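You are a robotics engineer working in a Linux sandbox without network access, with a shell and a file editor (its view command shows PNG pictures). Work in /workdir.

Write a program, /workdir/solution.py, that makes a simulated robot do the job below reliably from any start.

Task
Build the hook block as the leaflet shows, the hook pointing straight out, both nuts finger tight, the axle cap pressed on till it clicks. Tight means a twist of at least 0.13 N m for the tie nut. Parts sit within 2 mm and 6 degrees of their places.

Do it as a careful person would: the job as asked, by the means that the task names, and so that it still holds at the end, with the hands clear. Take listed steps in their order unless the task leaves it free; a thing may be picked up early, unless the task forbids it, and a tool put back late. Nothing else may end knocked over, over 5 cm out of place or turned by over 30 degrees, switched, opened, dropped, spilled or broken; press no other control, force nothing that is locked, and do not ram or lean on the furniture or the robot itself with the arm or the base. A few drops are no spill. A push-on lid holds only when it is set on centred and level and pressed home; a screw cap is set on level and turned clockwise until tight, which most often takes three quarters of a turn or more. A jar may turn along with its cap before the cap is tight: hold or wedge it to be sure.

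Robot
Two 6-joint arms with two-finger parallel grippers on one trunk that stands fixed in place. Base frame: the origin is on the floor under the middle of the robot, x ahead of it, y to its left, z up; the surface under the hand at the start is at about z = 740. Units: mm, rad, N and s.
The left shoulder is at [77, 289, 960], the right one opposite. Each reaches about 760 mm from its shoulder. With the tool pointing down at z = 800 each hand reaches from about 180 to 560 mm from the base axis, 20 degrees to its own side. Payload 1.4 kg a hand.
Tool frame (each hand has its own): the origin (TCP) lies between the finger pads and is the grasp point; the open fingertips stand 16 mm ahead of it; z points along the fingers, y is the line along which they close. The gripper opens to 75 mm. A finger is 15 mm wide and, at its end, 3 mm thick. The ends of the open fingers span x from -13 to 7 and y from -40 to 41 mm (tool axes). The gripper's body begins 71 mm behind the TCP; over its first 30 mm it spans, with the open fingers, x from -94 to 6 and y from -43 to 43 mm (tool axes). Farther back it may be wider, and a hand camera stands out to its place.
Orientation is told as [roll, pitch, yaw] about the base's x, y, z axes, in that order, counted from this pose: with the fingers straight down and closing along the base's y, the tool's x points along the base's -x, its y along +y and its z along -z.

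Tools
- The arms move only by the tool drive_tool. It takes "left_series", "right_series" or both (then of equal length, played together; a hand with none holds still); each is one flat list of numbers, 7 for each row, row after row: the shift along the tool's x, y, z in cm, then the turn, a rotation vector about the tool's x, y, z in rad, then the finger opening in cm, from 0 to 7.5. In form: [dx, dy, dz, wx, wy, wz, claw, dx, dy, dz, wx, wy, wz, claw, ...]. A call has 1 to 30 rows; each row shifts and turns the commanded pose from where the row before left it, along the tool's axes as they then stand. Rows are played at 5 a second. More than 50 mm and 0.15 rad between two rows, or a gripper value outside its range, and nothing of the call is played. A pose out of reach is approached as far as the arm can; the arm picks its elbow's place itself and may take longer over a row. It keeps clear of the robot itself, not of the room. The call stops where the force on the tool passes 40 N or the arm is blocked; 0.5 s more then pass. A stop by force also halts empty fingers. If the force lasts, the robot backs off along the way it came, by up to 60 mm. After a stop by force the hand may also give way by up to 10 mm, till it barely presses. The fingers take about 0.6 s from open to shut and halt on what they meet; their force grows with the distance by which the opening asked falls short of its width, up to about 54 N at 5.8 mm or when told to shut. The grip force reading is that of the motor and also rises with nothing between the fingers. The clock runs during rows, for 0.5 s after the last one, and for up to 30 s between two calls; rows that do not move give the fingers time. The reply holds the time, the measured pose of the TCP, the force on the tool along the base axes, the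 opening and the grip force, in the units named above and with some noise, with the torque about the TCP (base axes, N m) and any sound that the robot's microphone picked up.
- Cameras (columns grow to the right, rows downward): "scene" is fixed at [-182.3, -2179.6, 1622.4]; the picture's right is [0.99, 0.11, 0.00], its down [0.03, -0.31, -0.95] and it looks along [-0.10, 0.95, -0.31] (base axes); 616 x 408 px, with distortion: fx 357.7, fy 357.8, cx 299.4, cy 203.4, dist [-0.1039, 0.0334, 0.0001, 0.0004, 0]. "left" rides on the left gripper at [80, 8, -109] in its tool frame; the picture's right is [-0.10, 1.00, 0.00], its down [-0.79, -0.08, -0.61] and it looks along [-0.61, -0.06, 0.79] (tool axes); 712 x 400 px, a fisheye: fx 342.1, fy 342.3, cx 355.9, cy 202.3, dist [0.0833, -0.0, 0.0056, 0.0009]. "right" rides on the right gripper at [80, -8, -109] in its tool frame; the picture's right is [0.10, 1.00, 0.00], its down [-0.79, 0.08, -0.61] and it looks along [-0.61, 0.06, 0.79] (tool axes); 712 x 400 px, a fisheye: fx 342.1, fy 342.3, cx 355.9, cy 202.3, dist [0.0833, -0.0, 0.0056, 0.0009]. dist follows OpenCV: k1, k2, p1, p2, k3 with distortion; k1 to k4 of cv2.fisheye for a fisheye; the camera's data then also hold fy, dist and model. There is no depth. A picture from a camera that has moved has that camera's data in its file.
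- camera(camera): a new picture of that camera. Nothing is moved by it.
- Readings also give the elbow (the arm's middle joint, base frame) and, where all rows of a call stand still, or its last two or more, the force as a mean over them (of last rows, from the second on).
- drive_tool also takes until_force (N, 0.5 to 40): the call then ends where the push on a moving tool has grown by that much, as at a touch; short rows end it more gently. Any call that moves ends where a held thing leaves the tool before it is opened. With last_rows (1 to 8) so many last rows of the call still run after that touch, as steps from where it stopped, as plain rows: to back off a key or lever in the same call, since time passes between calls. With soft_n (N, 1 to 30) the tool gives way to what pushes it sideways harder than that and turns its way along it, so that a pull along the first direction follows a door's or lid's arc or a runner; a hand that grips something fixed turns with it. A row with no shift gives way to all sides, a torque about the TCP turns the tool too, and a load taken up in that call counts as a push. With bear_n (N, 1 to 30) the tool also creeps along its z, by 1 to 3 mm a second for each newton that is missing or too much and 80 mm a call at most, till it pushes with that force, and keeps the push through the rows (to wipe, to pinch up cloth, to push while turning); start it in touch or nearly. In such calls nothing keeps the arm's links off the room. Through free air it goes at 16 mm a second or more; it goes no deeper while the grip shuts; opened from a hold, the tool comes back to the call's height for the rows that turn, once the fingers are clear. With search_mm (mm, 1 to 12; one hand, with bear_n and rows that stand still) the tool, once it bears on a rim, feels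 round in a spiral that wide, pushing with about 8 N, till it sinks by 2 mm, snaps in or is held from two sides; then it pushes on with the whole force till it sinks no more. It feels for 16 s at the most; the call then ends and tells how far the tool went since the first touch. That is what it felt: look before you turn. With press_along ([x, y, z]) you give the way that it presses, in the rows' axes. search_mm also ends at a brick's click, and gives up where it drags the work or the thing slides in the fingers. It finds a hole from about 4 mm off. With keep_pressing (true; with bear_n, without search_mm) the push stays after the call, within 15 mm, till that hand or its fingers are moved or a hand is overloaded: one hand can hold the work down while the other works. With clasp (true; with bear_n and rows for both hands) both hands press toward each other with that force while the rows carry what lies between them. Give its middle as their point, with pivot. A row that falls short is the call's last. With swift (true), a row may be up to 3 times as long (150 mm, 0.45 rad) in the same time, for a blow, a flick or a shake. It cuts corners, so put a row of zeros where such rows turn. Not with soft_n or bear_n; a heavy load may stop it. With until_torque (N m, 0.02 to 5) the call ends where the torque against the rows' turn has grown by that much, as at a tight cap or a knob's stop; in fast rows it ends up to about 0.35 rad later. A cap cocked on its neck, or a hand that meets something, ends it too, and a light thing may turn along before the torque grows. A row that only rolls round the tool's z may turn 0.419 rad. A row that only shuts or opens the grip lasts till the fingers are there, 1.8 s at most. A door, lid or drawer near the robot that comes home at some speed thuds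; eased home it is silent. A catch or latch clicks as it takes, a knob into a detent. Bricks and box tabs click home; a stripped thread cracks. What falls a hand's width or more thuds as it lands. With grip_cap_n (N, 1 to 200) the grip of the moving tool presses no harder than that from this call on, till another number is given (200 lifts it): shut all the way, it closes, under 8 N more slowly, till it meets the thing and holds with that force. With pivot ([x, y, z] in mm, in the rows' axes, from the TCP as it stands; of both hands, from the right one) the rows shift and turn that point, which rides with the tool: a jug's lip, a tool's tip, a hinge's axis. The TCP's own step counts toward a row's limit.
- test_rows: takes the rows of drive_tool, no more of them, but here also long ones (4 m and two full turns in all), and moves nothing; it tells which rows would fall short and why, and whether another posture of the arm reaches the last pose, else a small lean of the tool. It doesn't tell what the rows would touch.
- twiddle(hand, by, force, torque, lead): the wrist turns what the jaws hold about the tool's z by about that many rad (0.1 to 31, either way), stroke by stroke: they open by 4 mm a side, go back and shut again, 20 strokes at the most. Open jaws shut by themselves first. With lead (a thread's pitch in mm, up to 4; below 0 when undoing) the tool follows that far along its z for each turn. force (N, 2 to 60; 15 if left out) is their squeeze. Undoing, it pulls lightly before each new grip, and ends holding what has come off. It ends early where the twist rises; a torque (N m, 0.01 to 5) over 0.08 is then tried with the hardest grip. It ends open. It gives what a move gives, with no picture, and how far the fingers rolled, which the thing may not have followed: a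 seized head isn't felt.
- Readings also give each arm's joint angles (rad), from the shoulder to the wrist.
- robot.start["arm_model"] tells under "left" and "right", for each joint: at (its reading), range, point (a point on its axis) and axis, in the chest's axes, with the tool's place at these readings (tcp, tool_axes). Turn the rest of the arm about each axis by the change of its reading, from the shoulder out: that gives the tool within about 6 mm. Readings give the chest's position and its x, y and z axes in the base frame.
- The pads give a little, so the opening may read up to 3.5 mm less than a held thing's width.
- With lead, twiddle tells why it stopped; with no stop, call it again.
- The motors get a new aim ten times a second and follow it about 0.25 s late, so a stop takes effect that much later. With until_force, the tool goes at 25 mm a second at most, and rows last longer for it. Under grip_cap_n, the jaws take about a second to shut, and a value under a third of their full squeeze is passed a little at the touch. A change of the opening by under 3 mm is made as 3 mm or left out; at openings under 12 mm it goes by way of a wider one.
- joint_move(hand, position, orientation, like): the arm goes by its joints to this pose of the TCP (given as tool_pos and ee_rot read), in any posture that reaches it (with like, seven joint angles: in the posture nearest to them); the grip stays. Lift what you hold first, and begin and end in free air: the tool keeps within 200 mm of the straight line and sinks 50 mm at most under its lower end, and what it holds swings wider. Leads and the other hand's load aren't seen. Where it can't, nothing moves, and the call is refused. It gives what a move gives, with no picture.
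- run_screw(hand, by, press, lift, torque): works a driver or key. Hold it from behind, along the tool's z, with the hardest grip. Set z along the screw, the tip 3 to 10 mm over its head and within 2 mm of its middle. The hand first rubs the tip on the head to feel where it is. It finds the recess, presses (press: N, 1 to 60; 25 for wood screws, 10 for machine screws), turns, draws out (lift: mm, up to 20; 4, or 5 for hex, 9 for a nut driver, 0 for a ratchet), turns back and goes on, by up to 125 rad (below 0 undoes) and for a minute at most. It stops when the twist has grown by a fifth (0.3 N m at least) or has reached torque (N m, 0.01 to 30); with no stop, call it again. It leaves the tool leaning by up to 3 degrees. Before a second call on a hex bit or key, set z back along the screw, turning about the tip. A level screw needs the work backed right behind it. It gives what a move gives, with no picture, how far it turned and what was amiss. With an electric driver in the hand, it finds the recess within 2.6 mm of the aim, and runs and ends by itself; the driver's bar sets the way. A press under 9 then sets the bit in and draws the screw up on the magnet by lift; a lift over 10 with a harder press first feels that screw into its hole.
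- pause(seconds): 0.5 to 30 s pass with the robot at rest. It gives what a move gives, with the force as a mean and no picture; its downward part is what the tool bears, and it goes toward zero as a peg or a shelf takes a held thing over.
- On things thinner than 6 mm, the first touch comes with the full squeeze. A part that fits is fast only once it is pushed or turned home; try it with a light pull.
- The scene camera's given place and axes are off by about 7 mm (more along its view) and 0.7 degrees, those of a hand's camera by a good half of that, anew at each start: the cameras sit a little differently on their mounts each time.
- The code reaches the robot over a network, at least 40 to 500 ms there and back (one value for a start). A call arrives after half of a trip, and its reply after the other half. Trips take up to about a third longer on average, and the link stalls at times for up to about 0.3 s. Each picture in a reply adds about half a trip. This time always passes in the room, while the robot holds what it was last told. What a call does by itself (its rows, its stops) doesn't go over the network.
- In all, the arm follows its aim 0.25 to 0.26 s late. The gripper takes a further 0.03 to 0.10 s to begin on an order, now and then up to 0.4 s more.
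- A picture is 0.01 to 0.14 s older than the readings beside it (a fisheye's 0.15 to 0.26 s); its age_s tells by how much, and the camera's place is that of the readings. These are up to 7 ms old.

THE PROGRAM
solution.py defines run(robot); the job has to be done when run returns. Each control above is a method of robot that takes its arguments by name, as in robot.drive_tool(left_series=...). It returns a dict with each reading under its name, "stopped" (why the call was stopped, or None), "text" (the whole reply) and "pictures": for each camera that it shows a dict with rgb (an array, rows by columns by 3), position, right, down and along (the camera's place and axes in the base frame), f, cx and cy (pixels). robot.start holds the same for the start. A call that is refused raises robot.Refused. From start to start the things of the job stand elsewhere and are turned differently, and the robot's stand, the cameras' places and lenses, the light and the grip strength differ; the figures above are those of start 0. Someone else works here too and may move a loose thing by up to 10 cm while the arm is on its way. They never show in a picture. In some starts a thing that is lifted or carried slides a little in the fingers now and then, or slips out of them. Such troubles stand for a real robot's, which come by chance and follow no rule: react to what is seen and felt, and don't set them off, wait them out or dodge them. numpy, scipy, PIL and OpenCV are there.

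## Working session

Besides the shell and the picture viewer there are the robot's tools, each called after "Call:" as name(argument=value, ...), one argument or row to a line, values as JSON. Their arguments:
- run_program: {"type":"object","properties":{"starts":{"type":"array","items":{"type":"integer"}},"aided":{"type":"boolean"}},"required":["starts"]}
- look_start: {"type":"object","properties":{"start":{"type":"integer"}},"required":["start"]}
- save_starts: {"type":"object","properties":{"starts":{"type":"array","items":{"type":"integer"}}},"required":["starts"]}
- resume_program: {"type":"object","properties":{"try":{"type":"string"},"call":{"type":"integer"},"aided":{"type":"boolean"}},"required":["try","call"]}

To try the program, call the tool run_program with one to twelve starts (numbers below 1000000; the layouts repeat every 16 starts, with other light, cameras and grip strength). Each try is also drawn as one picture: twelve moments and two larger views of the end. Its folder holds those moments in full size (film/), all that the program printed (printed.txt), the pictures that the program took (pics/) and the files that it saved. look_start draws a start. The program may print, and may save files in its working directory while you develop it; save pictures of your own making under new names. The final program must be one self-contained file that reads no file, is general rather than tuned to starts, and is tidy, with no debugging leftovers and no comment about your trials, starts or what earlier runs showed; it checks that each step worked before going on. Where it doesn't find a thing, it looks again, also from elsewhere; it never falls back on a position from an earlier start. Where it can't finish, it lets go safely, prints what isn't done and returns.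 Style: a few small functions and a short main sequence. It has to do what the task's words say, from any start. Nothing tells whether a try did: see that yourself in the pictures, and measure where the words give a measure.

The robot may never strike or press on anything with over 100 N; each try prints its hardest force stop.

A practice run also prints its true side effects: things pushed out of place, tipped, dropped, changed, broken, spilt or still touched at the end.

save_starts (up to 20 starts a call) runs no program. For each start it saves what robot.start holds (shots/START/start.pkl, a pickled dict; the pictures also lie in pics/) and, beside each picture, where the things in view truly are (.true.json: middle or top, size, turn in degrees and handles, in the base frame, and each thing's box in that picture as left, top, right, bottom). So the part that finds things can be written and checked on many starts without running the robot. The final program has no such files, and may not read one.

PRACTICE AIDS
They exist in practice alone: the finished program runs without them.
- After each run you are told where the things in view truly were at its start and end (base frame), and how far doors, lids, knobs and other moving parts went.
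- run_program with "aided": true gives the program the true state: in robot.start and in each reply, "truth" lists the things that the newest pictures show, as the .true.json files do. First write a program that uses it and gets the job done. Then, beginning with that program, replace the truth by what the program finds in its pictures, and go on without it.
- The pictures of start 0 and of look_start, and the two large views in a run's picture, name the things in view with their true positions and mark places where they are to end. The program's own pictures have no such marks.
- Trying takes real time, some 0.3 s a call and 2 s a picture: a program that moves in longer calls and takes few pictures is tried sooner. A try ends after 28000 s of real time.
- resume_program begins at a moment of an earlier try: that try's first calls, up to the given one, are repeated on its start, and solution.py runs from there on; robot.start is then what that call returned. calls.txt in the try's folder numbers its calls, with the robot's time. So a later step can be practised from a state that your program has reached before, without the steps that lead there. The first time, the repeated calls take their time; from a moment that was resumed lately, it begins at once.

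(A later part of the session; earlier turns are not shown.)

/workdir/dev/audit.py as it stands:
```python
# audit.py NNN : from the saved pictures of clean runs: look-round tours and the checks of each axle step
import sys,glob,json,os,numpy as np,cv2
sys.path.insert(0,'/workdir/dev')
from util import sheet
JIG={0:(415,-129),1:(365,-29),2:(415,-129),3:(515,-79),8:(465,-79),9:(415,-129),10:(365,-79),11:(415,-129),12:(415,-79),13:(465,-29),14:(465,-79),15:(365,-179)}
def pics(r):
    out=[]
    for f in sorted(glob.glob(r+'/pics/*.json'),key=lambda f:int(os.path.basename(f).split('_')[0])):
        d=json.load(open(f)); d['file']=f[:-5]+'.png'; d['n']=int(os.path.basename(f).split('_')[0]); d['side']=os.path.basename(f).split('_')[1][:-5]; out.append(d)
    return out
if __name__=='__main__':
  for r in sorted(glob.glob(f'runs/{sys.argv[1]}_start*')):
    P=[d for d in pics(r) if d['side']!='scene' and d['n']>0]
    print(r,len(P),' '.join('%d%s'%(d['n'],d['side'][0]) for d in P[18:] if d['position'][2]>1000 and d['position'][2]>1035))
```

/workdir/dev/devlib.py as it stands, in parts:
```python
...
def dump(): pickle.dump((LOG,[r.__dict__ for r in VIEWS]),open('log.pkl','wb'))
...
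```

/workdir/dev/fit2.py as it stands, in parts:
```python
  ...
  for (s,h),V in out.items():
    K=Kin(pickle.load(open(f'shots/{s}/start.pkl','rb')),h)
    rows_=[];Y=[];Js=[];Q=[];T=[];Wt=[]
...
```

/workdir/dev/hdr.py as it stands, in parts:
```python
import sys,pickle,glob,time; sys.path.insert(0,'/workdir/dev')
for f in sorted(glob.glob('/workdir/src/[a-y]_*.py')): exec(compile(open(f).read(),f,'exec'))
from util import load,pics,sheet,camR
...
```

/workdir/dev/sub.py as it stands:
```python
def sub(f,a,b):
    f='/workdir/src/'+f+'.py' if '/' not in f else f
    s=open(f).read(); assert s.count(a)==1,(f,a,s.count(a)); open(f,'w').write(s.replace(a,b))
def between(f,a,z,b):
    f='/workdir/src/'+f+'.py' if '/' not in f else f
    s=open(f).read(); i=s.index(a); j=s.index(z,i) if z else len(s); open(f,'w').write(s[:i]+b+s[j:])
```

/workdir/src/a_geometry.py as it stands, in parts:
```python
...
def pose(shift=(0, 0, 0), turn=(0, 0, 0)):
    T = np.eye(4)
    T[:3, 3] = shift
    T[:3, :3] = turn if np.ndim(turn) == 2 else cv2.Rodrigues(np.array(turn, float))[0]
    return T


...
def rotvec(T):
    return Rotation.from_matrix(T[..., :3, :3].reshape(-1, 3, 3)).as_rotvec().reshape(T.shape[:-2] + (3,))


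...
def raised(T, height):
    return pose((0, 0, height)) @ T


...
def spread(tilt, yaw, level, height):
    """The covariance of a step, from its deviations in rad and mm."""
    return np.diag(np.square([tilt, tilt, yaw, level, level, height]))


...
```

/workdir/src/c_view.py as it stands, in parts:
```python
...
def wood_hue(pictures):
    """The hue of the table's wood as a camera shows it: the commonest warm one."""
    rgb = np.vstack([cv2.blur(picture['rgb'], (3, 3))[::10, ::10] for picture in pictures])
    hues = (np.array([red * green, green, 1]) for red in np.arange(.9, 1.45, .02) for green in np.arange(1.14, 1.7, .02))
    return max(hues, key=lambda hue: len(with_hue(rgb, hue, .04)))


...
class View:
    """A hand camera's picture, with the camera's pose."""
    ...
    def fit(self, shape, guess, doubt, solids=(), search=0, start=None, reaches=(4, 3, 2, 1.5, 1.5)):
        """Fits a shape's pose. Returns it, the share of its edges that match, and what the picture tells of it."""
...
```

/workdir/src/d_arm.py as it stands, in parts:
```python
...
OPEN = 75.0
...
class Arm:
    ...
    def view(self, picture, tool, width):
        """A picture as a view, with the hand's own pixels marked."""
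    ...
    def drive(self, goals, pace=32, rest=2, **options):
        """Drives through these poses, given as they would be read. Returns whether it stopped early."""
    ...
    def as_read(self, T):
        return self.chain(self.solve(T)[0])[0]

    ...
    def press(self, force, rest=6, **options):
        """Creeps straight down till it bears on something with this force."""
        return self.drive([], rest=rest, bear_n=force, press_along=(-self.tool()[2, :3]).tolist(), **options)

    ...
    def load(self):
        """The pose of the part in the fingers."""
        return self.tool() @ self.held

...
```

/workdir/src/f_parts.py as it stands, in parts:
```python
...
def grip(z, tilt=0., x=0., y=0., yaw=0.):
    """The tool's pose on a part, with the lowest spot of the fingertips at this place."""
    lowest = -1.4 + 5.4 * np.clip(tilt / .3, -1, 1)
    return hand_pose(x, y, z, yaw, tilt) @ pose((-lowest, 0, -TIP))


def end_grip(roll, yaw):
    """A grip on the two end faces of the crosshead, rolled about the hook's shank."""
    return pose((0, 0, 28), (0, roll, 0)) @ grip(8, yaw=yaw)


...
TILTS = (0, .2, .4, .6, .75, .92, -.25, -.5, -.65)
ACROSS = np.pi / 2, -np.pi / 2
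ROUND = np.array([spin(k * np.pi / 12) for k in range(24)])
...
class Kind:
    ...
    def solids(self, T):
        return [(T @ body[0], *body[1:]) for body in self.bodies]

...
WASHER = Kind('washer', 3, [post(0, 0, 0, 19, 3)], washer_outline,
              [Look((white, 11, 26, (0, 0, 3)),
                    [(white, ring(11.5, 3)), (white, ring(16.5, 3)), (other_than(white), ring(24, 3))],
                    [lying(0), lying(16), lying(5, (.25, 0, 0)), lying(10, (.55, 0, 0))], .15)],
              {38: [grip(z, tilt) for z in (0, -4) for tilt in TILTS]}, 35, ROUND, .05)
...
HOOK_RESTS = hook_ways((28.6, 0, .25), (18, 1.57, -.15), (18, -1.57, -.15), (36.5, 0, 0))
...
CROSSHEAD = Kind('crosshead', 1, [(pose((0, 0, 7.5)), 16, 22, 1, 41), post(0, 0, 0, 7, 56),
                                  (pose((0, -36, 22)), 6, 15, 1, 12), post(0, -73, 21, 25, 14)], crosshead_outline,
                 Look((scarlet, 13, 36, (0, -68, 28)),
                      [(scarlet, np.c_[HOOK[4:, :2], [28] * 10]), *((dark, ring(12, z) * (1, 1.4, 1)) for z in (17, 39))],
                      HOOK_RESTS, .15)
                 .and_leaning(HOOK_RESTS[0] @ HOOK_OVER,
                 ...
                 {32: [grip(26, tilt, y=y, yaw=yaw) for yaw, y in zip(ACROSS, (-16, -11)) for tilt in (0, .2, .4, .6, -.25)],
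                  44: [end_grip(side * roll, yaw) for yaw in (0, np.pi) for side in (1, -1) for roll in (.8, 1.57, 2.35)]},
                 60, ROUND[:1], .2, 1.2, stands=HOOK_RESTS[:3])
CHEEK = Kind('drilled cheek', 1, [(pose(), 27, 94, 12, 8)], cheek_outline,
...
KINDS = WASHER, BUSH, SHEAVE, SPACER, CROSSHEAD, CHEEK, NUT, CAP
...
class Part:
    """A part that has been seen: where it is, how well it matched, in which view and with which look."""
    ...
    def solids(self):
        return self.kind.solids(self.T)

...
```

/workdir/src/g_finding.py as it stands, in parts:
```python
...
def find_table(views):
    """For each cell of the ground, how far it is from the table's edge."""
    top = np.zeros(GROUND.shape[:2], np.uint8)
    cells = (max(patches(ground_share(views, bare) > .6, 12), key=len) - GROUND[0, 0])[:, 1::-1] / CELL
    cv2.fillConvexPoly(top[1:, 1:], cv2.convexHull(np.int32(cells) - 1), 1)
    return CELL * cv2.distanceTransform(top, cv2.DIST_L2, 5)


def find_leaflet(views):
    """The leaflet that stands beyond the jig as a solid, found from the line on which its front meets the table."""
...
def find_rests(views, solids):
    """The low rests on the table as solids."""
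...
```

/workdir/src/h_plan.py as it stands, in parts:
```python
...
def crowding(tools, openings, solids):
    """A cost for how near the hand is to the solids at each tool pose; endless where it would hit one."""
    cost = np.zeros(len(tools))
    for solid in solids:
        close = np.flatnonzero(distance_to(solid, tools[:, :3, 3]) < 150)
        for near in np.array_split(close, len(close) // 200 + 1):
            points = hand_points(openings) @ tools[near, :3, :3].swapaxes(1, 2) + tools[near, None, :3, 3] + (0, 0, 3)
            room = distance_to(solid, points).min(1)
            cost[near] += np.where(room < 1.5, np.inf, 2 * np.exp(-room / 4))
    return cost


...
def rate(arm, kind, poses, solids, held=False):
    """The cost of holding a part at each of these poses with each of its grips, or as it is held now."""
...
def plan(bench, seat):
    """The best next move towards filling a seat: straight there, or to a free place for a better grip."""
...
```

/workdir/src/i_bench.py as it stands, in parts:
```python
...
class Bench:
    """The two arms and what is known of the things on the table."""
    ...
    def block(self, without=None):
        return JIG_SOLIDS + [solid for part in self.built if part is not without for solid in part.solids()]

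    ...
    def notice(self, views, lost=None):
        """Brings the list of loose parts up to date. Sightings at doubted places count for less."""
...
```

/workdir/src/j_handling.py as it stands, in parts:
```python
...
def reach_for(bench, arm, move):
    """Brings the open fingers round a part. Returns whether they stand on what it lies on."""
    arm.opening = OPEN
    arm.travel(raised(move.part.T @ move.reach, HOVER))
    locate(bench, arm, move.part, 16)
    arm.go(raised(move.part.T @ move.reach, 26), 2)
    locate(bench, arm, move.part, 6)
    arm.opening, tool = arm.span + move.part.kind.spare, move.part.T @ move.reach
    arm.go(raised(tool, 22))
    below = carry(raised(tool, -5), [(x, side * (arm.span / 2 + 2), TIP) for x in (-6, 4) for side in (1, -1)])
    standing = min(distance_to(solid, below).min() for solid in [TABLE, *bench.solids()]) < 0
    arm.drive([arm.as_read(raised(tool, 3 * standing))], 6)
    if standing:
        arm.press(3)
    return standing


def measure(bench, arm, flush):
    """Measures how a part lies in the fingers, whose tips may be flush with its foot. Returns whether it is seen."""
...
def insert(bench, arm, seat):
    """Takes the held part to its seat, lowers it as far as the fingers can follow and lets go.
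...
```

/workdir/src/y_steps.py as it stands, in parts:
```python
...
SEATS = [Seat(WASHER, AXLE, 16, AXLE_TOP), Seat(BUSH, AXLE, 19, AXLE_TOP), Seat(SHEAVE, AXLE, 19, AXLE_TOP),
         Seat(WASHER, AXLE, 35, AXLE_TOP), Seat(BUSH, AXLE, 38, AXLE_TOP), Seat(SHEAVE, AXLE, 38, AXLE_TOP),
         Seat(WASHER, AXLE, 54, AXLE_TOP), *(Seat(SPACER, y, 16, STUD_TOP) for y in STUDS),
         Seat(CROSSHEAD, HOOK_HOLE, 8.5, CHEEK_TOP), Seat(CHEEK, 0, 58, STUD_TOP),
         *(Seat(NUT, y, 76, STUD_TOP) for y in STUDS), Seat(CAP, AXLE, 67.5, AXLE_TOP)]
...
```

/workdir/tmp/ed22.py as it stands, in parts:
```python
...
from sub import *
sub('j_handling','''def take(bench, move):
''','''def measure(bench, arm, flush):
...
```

View /workdir/tmp/b.png

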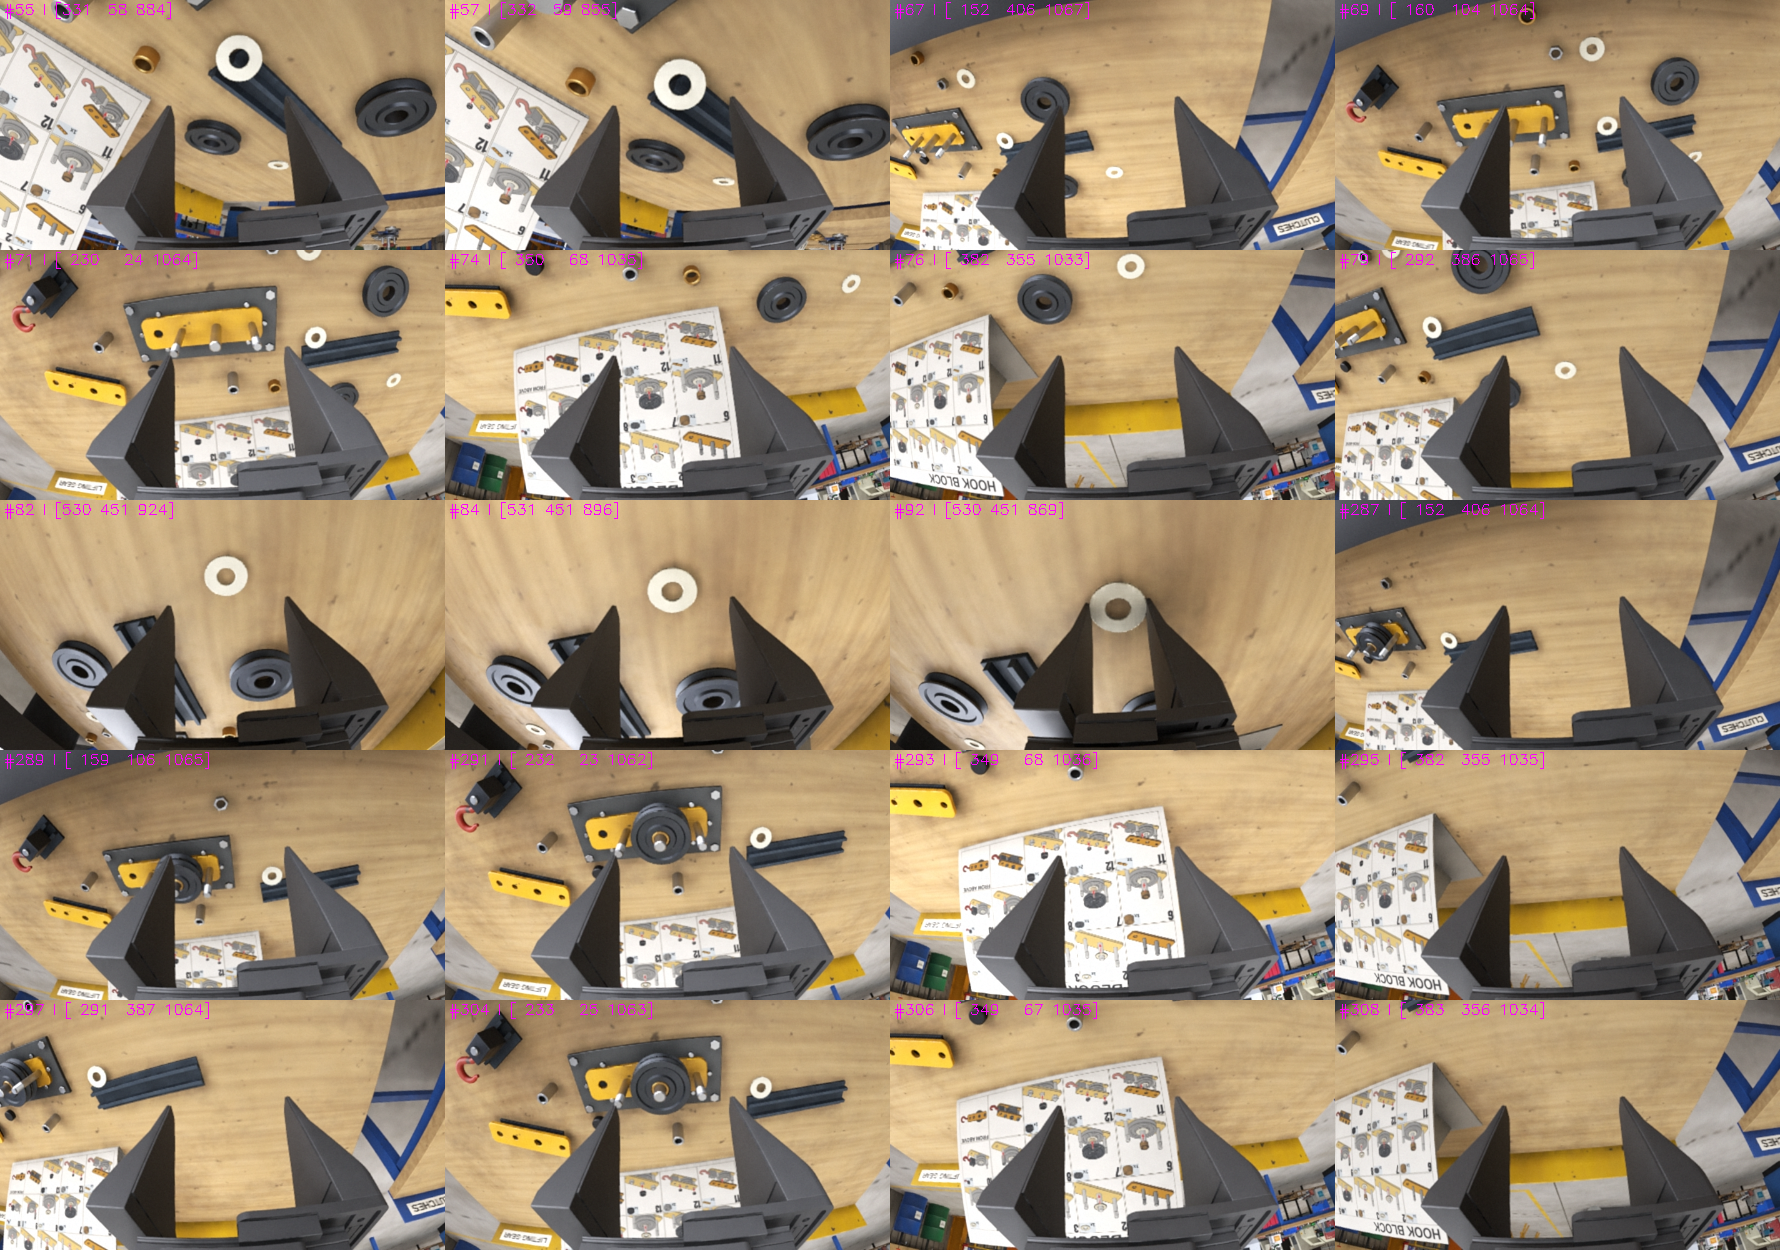

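View /workdir/tmp/a.png

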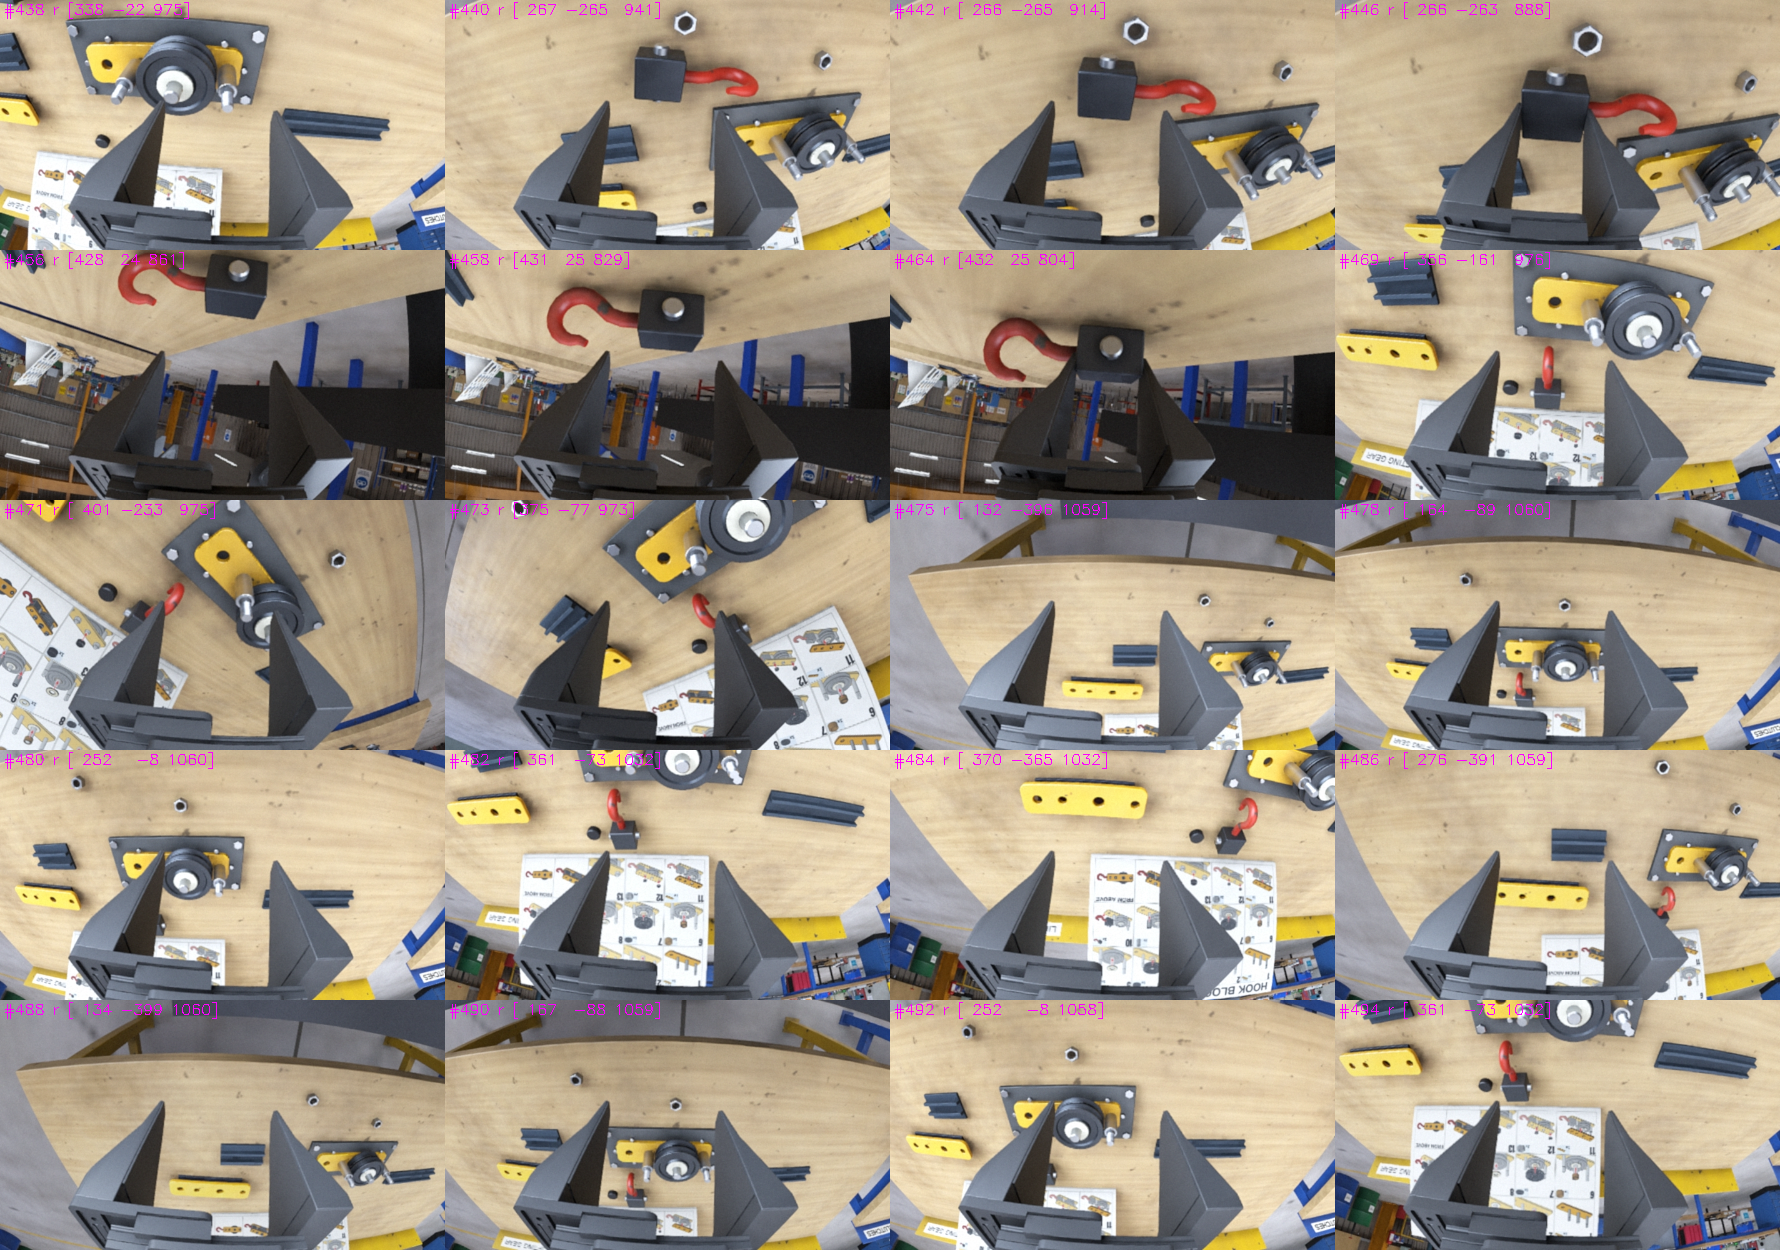

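```bash
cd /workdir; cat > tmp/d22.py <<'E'
import sys,glob,pickle,time; sys.path.insert(0,'/workdir/dev')
import audit
for f in sorted(glob.glob('/workdir/src/[a-y]_*.py')): exec(open(f).read())
np.set_printoptions(linewidth=200,suppress=True,precision=2)
class R: pass
def setup(s,J,N,nb,kind):
    r=R(); r.start=pickle.load(open(f'shots/{s}/start.pkl','rb')); b=Bench(r)
    for a in b.arms: a.base=pose((-J[0],-J[1],-740))
    b.built=[Part(x.kind,x.pose()) for x in SEATS[:nb]]
    try: b.fixtures,L,b.inland=pickle.load(open(f'tmp/c{s}.pkl','rb')); b.loose=[Part(KINDS[k],T,sc) for k,T,sc in L]; return b
    except FileNotFoundError: pass
    P=[d for d in audit.pics(f'runs/072_start{s}') if d['n'] in N]
    for d in P: d['rgb']=cv2.imread(d['file'])[:,:,::-1].copy()
    hue=wood_hue(P); V=[]
    for d in P:
        v=View(d,pose(np.array(d['position'])-(*J,740),Rotation.from_matrix(np.transpose([d['right'],d['down'],d['along']])).as_matrix()),hue)
        T,m,_=max((v.fit(jig_outline,pose((dx,dy,0)),spread(.06,.06,15,12),[],16,reaches=(10,8,6,4,3,2,1.5)) for dx in(-30,-15,0,15,30) for dy in(-20,0,20)),key=lambda f:f[1])
        print(d['n'],round(m,2),T[:3,3])
        if m>.5: v.T=inv(T)@v.T; V.append(v)
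    b.fixtures,b.inland=find_leaflet(V),find_table(V); b.notice(V,kind); b.fixtures+=find_rests(V,b.solids())
    pickle.dump((b.fixtures,[(KINDS.index(p.kind),p.T,p.score) for p in b.loose],b.inland),open(f'tmp/c{s}.pkl','wb')); return b
CASES={305:((365,-29),[289,291,304,310,312,315,321,323],6,WASHER),308:((465,-79),[469,471,478,480,486,490,492],9,CROSSHEAD)}
if __name__=='__main__':
  s=int(sys.argv[1]); b=setup(s,*CASES[s]); kind=CASES[s][3]
  print([(f[0][:3,3].round(),round(rotvec(f[0])[2],2),*np.round(f[1:])) for f in b.fixtures])
  for p in b.loose: print(p.kind.name,p.T[:3,3],p.T[:3,2],p.T[:3,1],round(p.score,2))
  p=[p for p in b.loose if p.kind is kind][0]
  for a in b.arms:
    for name,S in(('none',[]),('block',b.block()),('+fix',b.block()+b.fixtures),('all',b.solids(p))): print(a.side,name,rate(a,kind,p.T@kind.holds,S).min(0))
  t=time.time(); m=plan(b,SEATS[len(b.built)]); print(m.cost,m.arm.side,m.grip,m.seats,m.goal[:3,3],m.goal[:3,2],(m.part.T@m.reach)[:3],time.time()-t)
E
(python3 tmp/d22.py 305 > tmp/o305.txt 2>&1 & python3 tmp/d22.py 308 > tmp/o308.txt 2>&1; wait); cat tmp/o305.txt tmp/o308.txt; grep -n camera runs/072_start308/calls.txt | sed -n 112,122p
```

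```text
289 0.58 [ 0.77 27.72 -3.29]
291 0.73 [-0.92 24.64  3.79]
304 0.72 [-1.48 24.56  3.82]
310 0.65 [-10.41   9.22  -3.11]
312 0.62 [-12.87   6.1   -7.06]
315 0.57 [ 0.07 27.46 -3.3 ]
321 0.57 [-6.74 19.76 -1.34]
323 0.68 [-11.12   8.62  -2.99]
[(array([-105., -238.,    0.]), np.float64(0.41), np.float64(30.0), np.float64(45.0), np.float64(2.0), np.float64(16.0)), (array([ 62., 268.,   0.]), np.float64(0.12), np.float64(25.0), np.float64(99.0), np.float64(2.0), np.float64(16.0)), (array([195., 258.,   0.]), np.float64(1.57), np.float64(14.0), np.float64(29.0), np.float64(2.0), np.float64(16.0)), (array([315.,  90.,   0.]), np.float64(0.0), np.float64(23.0), np.float64(60.0), np.float64(2.0), np.float64(16.0)), (array([ 318., -294.,    0.]), np.float64(0.0), np.float64(20.0), np.float64(76.0), np.float64(2.0), np.float64(16.0))]
washer [ 35.77 188.02   2.11] [-0.18 -0.03  0.98] [-0.01  1.    0.03] 0.81
spacer [106.06  40.21  -0.  ] [ 0. -0.  1.] [0. 1. 0.] 0.68
spacer [  -1.83 -167.71   -0.09] [-0.  0.  1.] [ 0.  1. -0.] 0.66
crosshead [-106.3  -238.34    6.43] [-0.01  0.    1.  ] [-0.41  0.91 -0.01] 0.52
drilled cheek [  93.32 -263.43   15.91] [-0. -0.  1.] [0.32 0.95 0.  ] 0.76
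nut [-111.18  110.55   -0.03] [ 0. -0.  1.] [-0.55  0.83  0.  ] 0.75
axle cap [ 79.51 -99.56  -0.01] [-0. -0.  1.] [-0.  1.  0.] 0.48
right none [6.45  inf 2.08 2.5  3.83  inf 3.52 3.29 3.56  inf  inf  inf  inf  inf  inf  inf  inf  inf]
right block [6.47  inf 2.08 2.5  3.97  inf 3.56 3.56  inf  inf  inf  inf  inf  inf  inf  inf  inf  inf]
right +fix [inf inf inf inf inf inf inf inf inf inf inf inf inf inf inf inf inf inf]
right all [inf inf inf inf inf inf inf inf inf inf inf inf inf inf inf inf inf inf]
left none [0.73 1.03 1.49 2.5  3.83  inf 0.52 0.93 1.7   inf  inf  inf  inf  inf  inf 1.18 1.59 2.66]
left block [0.73 1.03 1.49 2.5  4.01  inf 0.52 0.93 1.7   inf  inf  inf  inf  inf  inf 1.18 1.59 2.66]
left +fix [inf inf inf inf inf inf inf inf inf inf inf inf inf inf inf inf inf inf]
left all [inf inf inf inf inf inf inf inf inf inf inf inf inf inf inf inf inf inf]
inf right 0 True [ 0. 24. 54.] [0. 0. 1.] [[ -0.98  -0.01   0.18  31.56]
 [ -0.     1.     0.03 187.54]
 [ -0.18   0.03  -0.98  17.6 ]] 3.3914268016815186
469 0.56 [ 1.78 -3.43  1.66]
471 0.42 [4.74 2.26 1.63]
478 0.47 [ 5.56 16.72  6.59]
480 0.55 [11.95 10.12  5.49]
486 0.6 [-19.52  -2.32  -3.52]
490 0.46 [ 5.67 16.07  6.77]
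492 0.55 [11.17 10.96  5.35]
[(array([ -17., -260.,    0.]), np.float64(0.0), np.float64(29.0), np.float64(44.0), np.float64(2.0), np.float64(16.0)), (array([ 81., 267.,   0.]), np.float64(0.0), np.float64(25.0), np.float64(99.0), np.float64(2.0), np.float64(16.0)), (array([ 158., -170.,    0.]), np.float64(1.39), np.float64(19.0), np.float64(64.0), np.float64(2.0), np.float64(16.0)), (array([182., -68.,   0.]), np.float64(1.57), np.float64(20.0), np.float64(30.0), np.float64(2.0), np.float64(16.0)), (array([ 255., -246.,    0.]), np.float64(0.0), np.float64(35.0), np.float64(66.0), np.float64(2.0), np.float64(16.0)), (array([ 316., -262.,    0.]), np.float64(0.0), np.float64(22.0), np.float64(70.0), np.float64(2.0), np.float64(16.0)), (array([322., -87.,   0.]), np.float64(0.0), np.float64(16.0), np.float64(81.0), np.float64(2.0), np.float64(16.0))]
drilled cheek [  86.07 -329.48   16.2 ] [-0.  0.  1.] [ 0.05  1.   -0.  ] 0.68
nut [-109.25   17.4    -0.03] [0. 0. 1.] [ 0.  1. -0.] 0.71
nut [-155.07 -147.33   -0.03] [ 0. -0.  1.] [0.1 1.  0. ] 0.65
Traceback (most recent call last):
  File "/workdir/tmp/d22.py", line 27, in <module>
    p=[p for p in b.loose if p.kind is kind][0]
      ~~~~~~~~~~~~~~~~~~~~~~~~~~~~~~~~~~~~~~^^^
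IndexError: list index out of range
380:380 930.0 s camera
383:383 939.6 s camera
388:388 951.1 s camera
390:390 968.6 s camera
392:392 971.4 s camera
396:396 977.4 s camera
405:405 1016.9 s camera
407:407 1019.6 s camera
413:413 1029.0 s camera
418:418 1043.7 s camera
420:420 1049.2 s camera
```

```bash
cd /workdir && rm tmp/c308.pkl tmp/c305.pkl; python3 - <<'E'
import sys; sys.path.insert(0,'/workdir/dev')
from sub import *
sub('tmp/d22.py',"        T,m,_=max(","        a=b.arms[d['side']=='left']; a.hue=hue; v=a.view(d,v.T@inv(a.mount),OPEN)\n        T,m,_=max(")
sub('tmp/d22.py',"spread(.06,.06,15,12),[],16","spread(.06,.06,15,12),[(pose((dx,dy,0))@x[0],*x[1:]) for x in b.block()],16")
E
(python3 tmp/d22.py 305 > tmp/o305.txt 2>&1 & python3 tmp/d22.py 308 > tmp/o308.txt 2>&1; wait); sed 's/np.float64//g' tmp/o308.txt
```

```text
469 0.69 [ 1.6  -3.47  1.71]
471 0.59 [3.99 1.12 3.07]
478 0.74 [ 6.02 16.28  6.1 ]
480 0.76 [11.55 10.17  5.99]
486 0.81 [-19.49  -2.12  -3.63]
490 0.7 [ 6.45 15.44  6.  ]
492 0.76 [10.76 10.95  5.68]
[(array([ 278., -114.,  -21.]), (0.01), (60.0), (210.0), (0.0), (282.0)), (array([ -17., -260.,    0.]), (0.0), (29.0), (44.0), (2.0), (16.0)), (array([ 80., 267.,   0.]), (0.0), (26.0), (99.0), (2.0), (16.0)), (array([ 318., -357.,    0.]), (0.0), (20.0), (29.0), (2.0), (16.0))]
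crosshead [156.44 -39.31  18.68] [ 0.04 -1.    0.01] [ 1.    0.04 -0.07] 0.51
drilled cheek [  86.33 -329.52   16.24] [-0.  0.  1.] [ 0.05  1.   -0.  ] 0.68
nut [-109.02   17.36   -0.03] [ 0. -0.  1.] [-0.02  1.    0.  ] 0.74
nut [-155.07 -147.66   -0.04] [ 0. -0.  1.] [0.13 0.99 0.  ] 0.67
axle cap [ 162.4  -129.22   -0.03] [-0.  0.  1.] [ 0.  1. -0.] 0.66
right none [inf inf inf inf inf inf inf inf inf inf inf inf inf inf inf inf inf inf inf inf inf inf]
right block [inf inf inf inf inf inf inf inf inf inf inf inf inf inf inf inf inf inf inf inf inf inf]
right +fix [inf inf inf inf inf inf inf inf inf inf inf inf inf inf inf inf inf inf inf inf inf inf]
right all [inf inf inf inf inf inf inf inf inf inf inf inf inf inf inf inf inf inf inf inf inf inf]
left none [inf inf inf inf inf inf inf inf inf inf inf inf inf inf inf inf inf inf inf inf inf inf]
left block [inf inf inf inf inf inf inf inf inf inf inf inf inf inf inf inf inf inf inf inf inf inf]
left +fix [inf inf inf inf inf inf inf inf inf inf inf inf inf inf inf inf inf inf inf inf inf inf]
left all [inf inf inf inf inf inf inf inf inf inf inf inf inf inf inf inf inf inf inf inf inf inf]
inf right 0 True [  0.  -69.    8.5] [0. 0. 1.] [[ -1.     0.07  -0.04 140.87]
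 [ -0.04   0.02   1.   -81.99]
 [  0.07   1.    -0.01  20.58]] 0.13476276397705078
```

```bash
cd /workdir && cp -r src tmp/src_072 && cat > tmp/ed24.py <<'E'
import sys; sys.path.insert(0,'/workdir/dev')
from sub import *
sub('h_plan','''    """A cost for how near the hand is to the solids at each tool pose; endless where it would hit one."""
    cost = np.zeros(len(tools))
    for solid in solids:
''','''    """A cost for how near the hand is to the solids at each tool pose. Low ones may be touched as a last resort."""
    cost = np.zeros(len(tools))
    for solid in solids:
        touching = 15 if 0 < solid[0][2, 3] + solid[4] < 17 else np.inf
''')
sub('h_plan',"np.where(room < 1.5, np.inf, 2 * np.exp(-room / 4))","np.where(room < 1.5, touching * np.maximum(1, 4 - room), 2 * np.exp(-room / 4))")
sub('j_handling','''    arm.drive([arm.as_read(raised(tool, 3 * standing))], 6)
    if standing:
        arm.press(3)
''','''    if standing:
        arm.drive([arm.as_read(raised(tool, 3))], 6, until_force=18)
        arm.press(3)
    else:
        arm.drive([arm.as_read(tool)], 6)
''')
sub('f_parts','''def end_grip(roll, yaw):
    """A grip on the two end faces of the crosshead, rolled about the hook's shank."""
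    return pose((0, 0, 28), (0, roll, 0)) @ grip(8, yaw=yaw)
''','''def rolled_grip(roll, yaw, z=8., tilt=0.):
    """A grip on the crosshead, rolled about the hook's shank."""
    return pose((0, 0, 28), (0, roll, 0)) @ grip(z, tilt, yaw=yaw)
''')
sub('f_parts',"44: [end_grip(side * roll, yaw) for yaw in (0, np.pi) for side in (1, -1) for roll in (.8, 1.57, 2.35)]},","44: [rolled_grip(roll, yaw) for yaw in (0, np.pi) for roll in (.8, 1.57, 2.35, -.8, -1.57, -2.35)]},")
sub('f_parts',"60, ROUND[:1], .2, 1.2, stands=HOOK_RESTS[:3])","""60, ROUND[:1], .2, 1.2, stands=HOOK_RESTS[:3],
                 rough=[(56, rolled_grip(roll, yaw, -5, tilt)) for roll in ACROSS for yaw in ACROSS for tilt in TILTS])""")
E
python3 tmp/ed24.py; (python3 tmp/d22.py 305 > tmp/o305.txt 2>&1 & python3 tmp/d22.py 308 > tmp/o308.txt 2>&1; wait); grep -A9 "right all" tmp/o305.txt tmp/o308.txt | cut -d: -f2- | cut -c1-400; sed -n 410,426p runs/072_start308/calls.txt
```

```text
right all [154.24    inf  69.78  49.     5.67    inf 119.02 117.16 202.52    inf    inf  81.15  60.43 168.42    inf    inf 135.71    inf]
tmp/o305.txt-left none [0.62 0.92 1.38 2.33 3.31  inf 0.46 0.85 1.56 1.36 1.69 2.11 3.13 4.92  inf 0.99 1.38 2.31]
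tmp/o305.txt-left block [0.62 0.92 1.38 2.33 3.31  inf 0.46 0.85 1.56 1.36 1.69 2.11 3.13 4.92  inf 0.99 1.38 2.31]
tmp/o305.txt-left +fix [ 59.76  59.46  68.82  49.     6.61    inf  63.5   96.44 121.12  78.65  99.1   80.19  60.43  68.07    inf  90.25 119.69 150.39]
tmp/o305.txt-left all [ 59.76  59.46  68.82  49.     6.61    inf  63.5   96.44 121.12  78.65  99.1   80.19  60.43 168.67    inf  90.25 119.69 150.39]
tmp/o305.txt-16.139903872160048 right 4 True [ 0. 24. 67.] [0. 0. 1.] [[ -0.6   -0.05   0.8   24.96]
tmp/o305.txt- [ -0.01   1.     0.05 187.26]
tmp/o305.txt- [ -0.8    0.03  -0.6   15.85]] 4.7941999435424805
--
right all [ inf  inf  inf  inf  inf  inf  inf  inf  inf  inf  inf  inf  inf  inf  inf  inf  inf  inf  inf  inf  inf  inf  inf  inf  inf  inf  inf  inf  inf  inf  inf  inf  inf  inf  inf  inf  inf  inf  inf
tmp/o308.txt-  inf  inf  inf  inf 1.62 1.8  2.4   inf  inf  inf  inf  inf  inf  inf  inf  inf  inf  inf  inf]
tmp/o308.txt-left none [inf inf inf inf inf inf inf inf inf inf inf inf inf inf inf inf inf inf inf inf inf inf inf inf inf inf inf inf inf inf inf inf inf inf inf inf inf inf inf inf inf inf inf inf inf inf inf inf inf
tmp/o308.txt- inf inf inf inf inf inf inf inf inf]
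tmp/o308.txt-left block [inf inf inf inf inf inf inf inf inf inf inf inf inf inf inf inf inf inf inf inf inf inf inf inf inf inf inf inf inf inf inf inf inf inf inf inf inf inf inf inf inf inf inf inf inf inf inf inf inf
tmp/o308.txt- inf inf inf inf inf inf inf inf inf]
tmp/o308.txt-left +fix [inf inf inf inf inf inf inf inf inf inf inf inf inf inf inf inf inf inf inf inf inf inf inf inf inf inf inf inf inf inf inf inf inf inf inf inf inf inf inf inf inf inf inf inf inf inf inf inf inf
tmp/o308.txt- inf inf inf inf inf inf inf inf inf]
tmp/o308.txt-left all [inf inf inf inf inf inf inf inf inf inf inf inf inf inf inf inf inf inf inf inf inf inf inf inf inf inf inf inf inf inf inf inf inf inf inf inf inf inf inf inf inf inf inf inf inf inf inf inf inf
tmp/o308.txt- inf inf inf inf inf inf inf inf inf]
410 1024.9 s drive_tool
411 1026.9 s drive_tool
412 1028.6 s drive_tool
413 1029.0 s camera
414 1031.3 s drive_tool
415 1037.1 s drive_tool
416 1039.2 s drive_tool
417 1043.3 s drive_tool
418 1043.7 s camera
419 1048.9 s drive_tool
420 1049.2 s camera
421 1056.5 s drive_tool
422 1056.8 s camera
423 1063.2 s drive_tool
424 1063.6 s camera
425 1067.9 s drive_tool
426 1068.3 s camera
```

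```bash
cd /workdir && tail -5 tmp/o308.txt && tail -5 tmp/o305.txt && ls && cat dev/final.sh && diff -r tmp/src_072 src
```

```text
left all [inf inf inf inf inf inf inf inf inf inf inf inf inf inf inf inf inf inf inf inf inf inf inf inf inf inf inf inf inf inf inf inf inf inf inf inf inf inf inf inf inf inf inf inf inf inf inf inf inf
 inf inf inf inf inf inf inf inf inf]
29.194840661696524 right 43 False [-184.25  126.     17.98] [0.87 0.5  0.  ] [[ -0.86  -0.04   0.5  152.67]
 [ -0.04   1.     0.01 -67.34]
 [ -0.5   -0.01  -0.86  29.95]] 27.975776433944702
left +fix [ 59.76  59.46  68.82  49.     6.61    inf  63.5   96.44 121.12  78.65  99.1   80.19  60.43  68.07    inf  90.25 119.69 150.39]
left all [ 59.76  59.46  68.82  49.     6.61    inf  63.5   96.44 121.12  78.65  99.1   80.19  60.43 168.67    inf  90.25 119.69 150.39]
16.139903872160048 right 4 True [ 0. 24. 67.] [0. 0. 1.] [[ -0.6   -0.05   0.8   24.96]
 [ -0.01   1.     0.05 187.26]
 [ -0.8    0.03  -0.6   15.85]] 4.7941999435424805
__pycache__
dev
pics
runs
shots
solution.py
src
start0
tmp
#!/bin/sh
cd /workdir; python3 - <<'P'
import glob
open('solution.py','w').write('\n\n\n'.join(open(f).read().strip('\n') for f in sorted(glob.glob('src/[a-z]_*.py')))+'\n')
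P
python3 -m py_compile solution.py; wc solution.py; grep -n -E "open\(|pickle|truth|import os|/workdir" solution.py; python3 -m pyflakes solution.py 2>/dev/null; awk 'length>130' solution.py | wc -l
diff -r tmp/src_072/f_parts.py src/f_parts.py
92,94c92,94
< def end_grip(roll, yaw):
<     """A grip on the two end faces of the crosshead, rolled about the hook's shank."""
<     return pose((0, 0, 28), (0, roll, 0)) @ grip(8, yaw=yaw)
---
> def rolled_grip(roll, yaw, z=8., tilt=0.):
>     """A grip on the crosshead, rolled about the hook's shank."""
>     return pose((0, 0, 28), (0, roll, 0)) @ grip(z, tilt, yaw=yaw)
214,215c214,216
<                   44: [end_grip(side * roll, yaw) for yaw in (0, np.pi) for side in (1, -1) for roll in (.8, 1.57, 2.35)]},
<                  60, ROUND[:1], .2, 1.2, stands=HOOK_RESTS[:3])
---
>                   44: [rolled_grip(roll, yaw) for yaw in (0, np.pi) for roll in (.8, 1.57, 2.35, -.8, -1.57, -2.35)]},
>                  60, ROUND[:1], .2, 1.2, stands=HOOK_RESTS[:3],
>                  rough=[(56, rolled_grip(roll, yaw, -5, tilt)) for roll in ACROSS for yaw in ACROSS for tilt in TILTS])
diff -r tmp/src_072/h_plan.py src/h_plan.py
25c25
<     """A cost for how near the hand is to the solids at each tool pose; endless where it would hit one."""
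---
>     """A cost for how near the hand is to the solids at each tool pose. Low ones may be touched as a last resort."""
27a28
>         touching = 15 if 0 < solid[0][2, 3] + solid[4] < 17 else np.inf
32c33
<             cost[near] += np.where(room < 1.5, np.inf, 2 * np.exp(-room / 4))
---
>             cost[near] += np.where(room < 1.5, touching * np.maximum(1, 4 - room), 2 * np.exp(-room / 4))
diff -r tmp/src_072/j_handling.py src/j_handling.py
30d29
<     arm.drive([arm.as_read(raised(tool, 3 * standing))], 6)
31a31
>         arm.drive([arm.as_read(raised(tool, 3))], 6, until_force=18)
32a33,34
>     else:
>         arm.drive([arm.as_read(tool)], 6)
```

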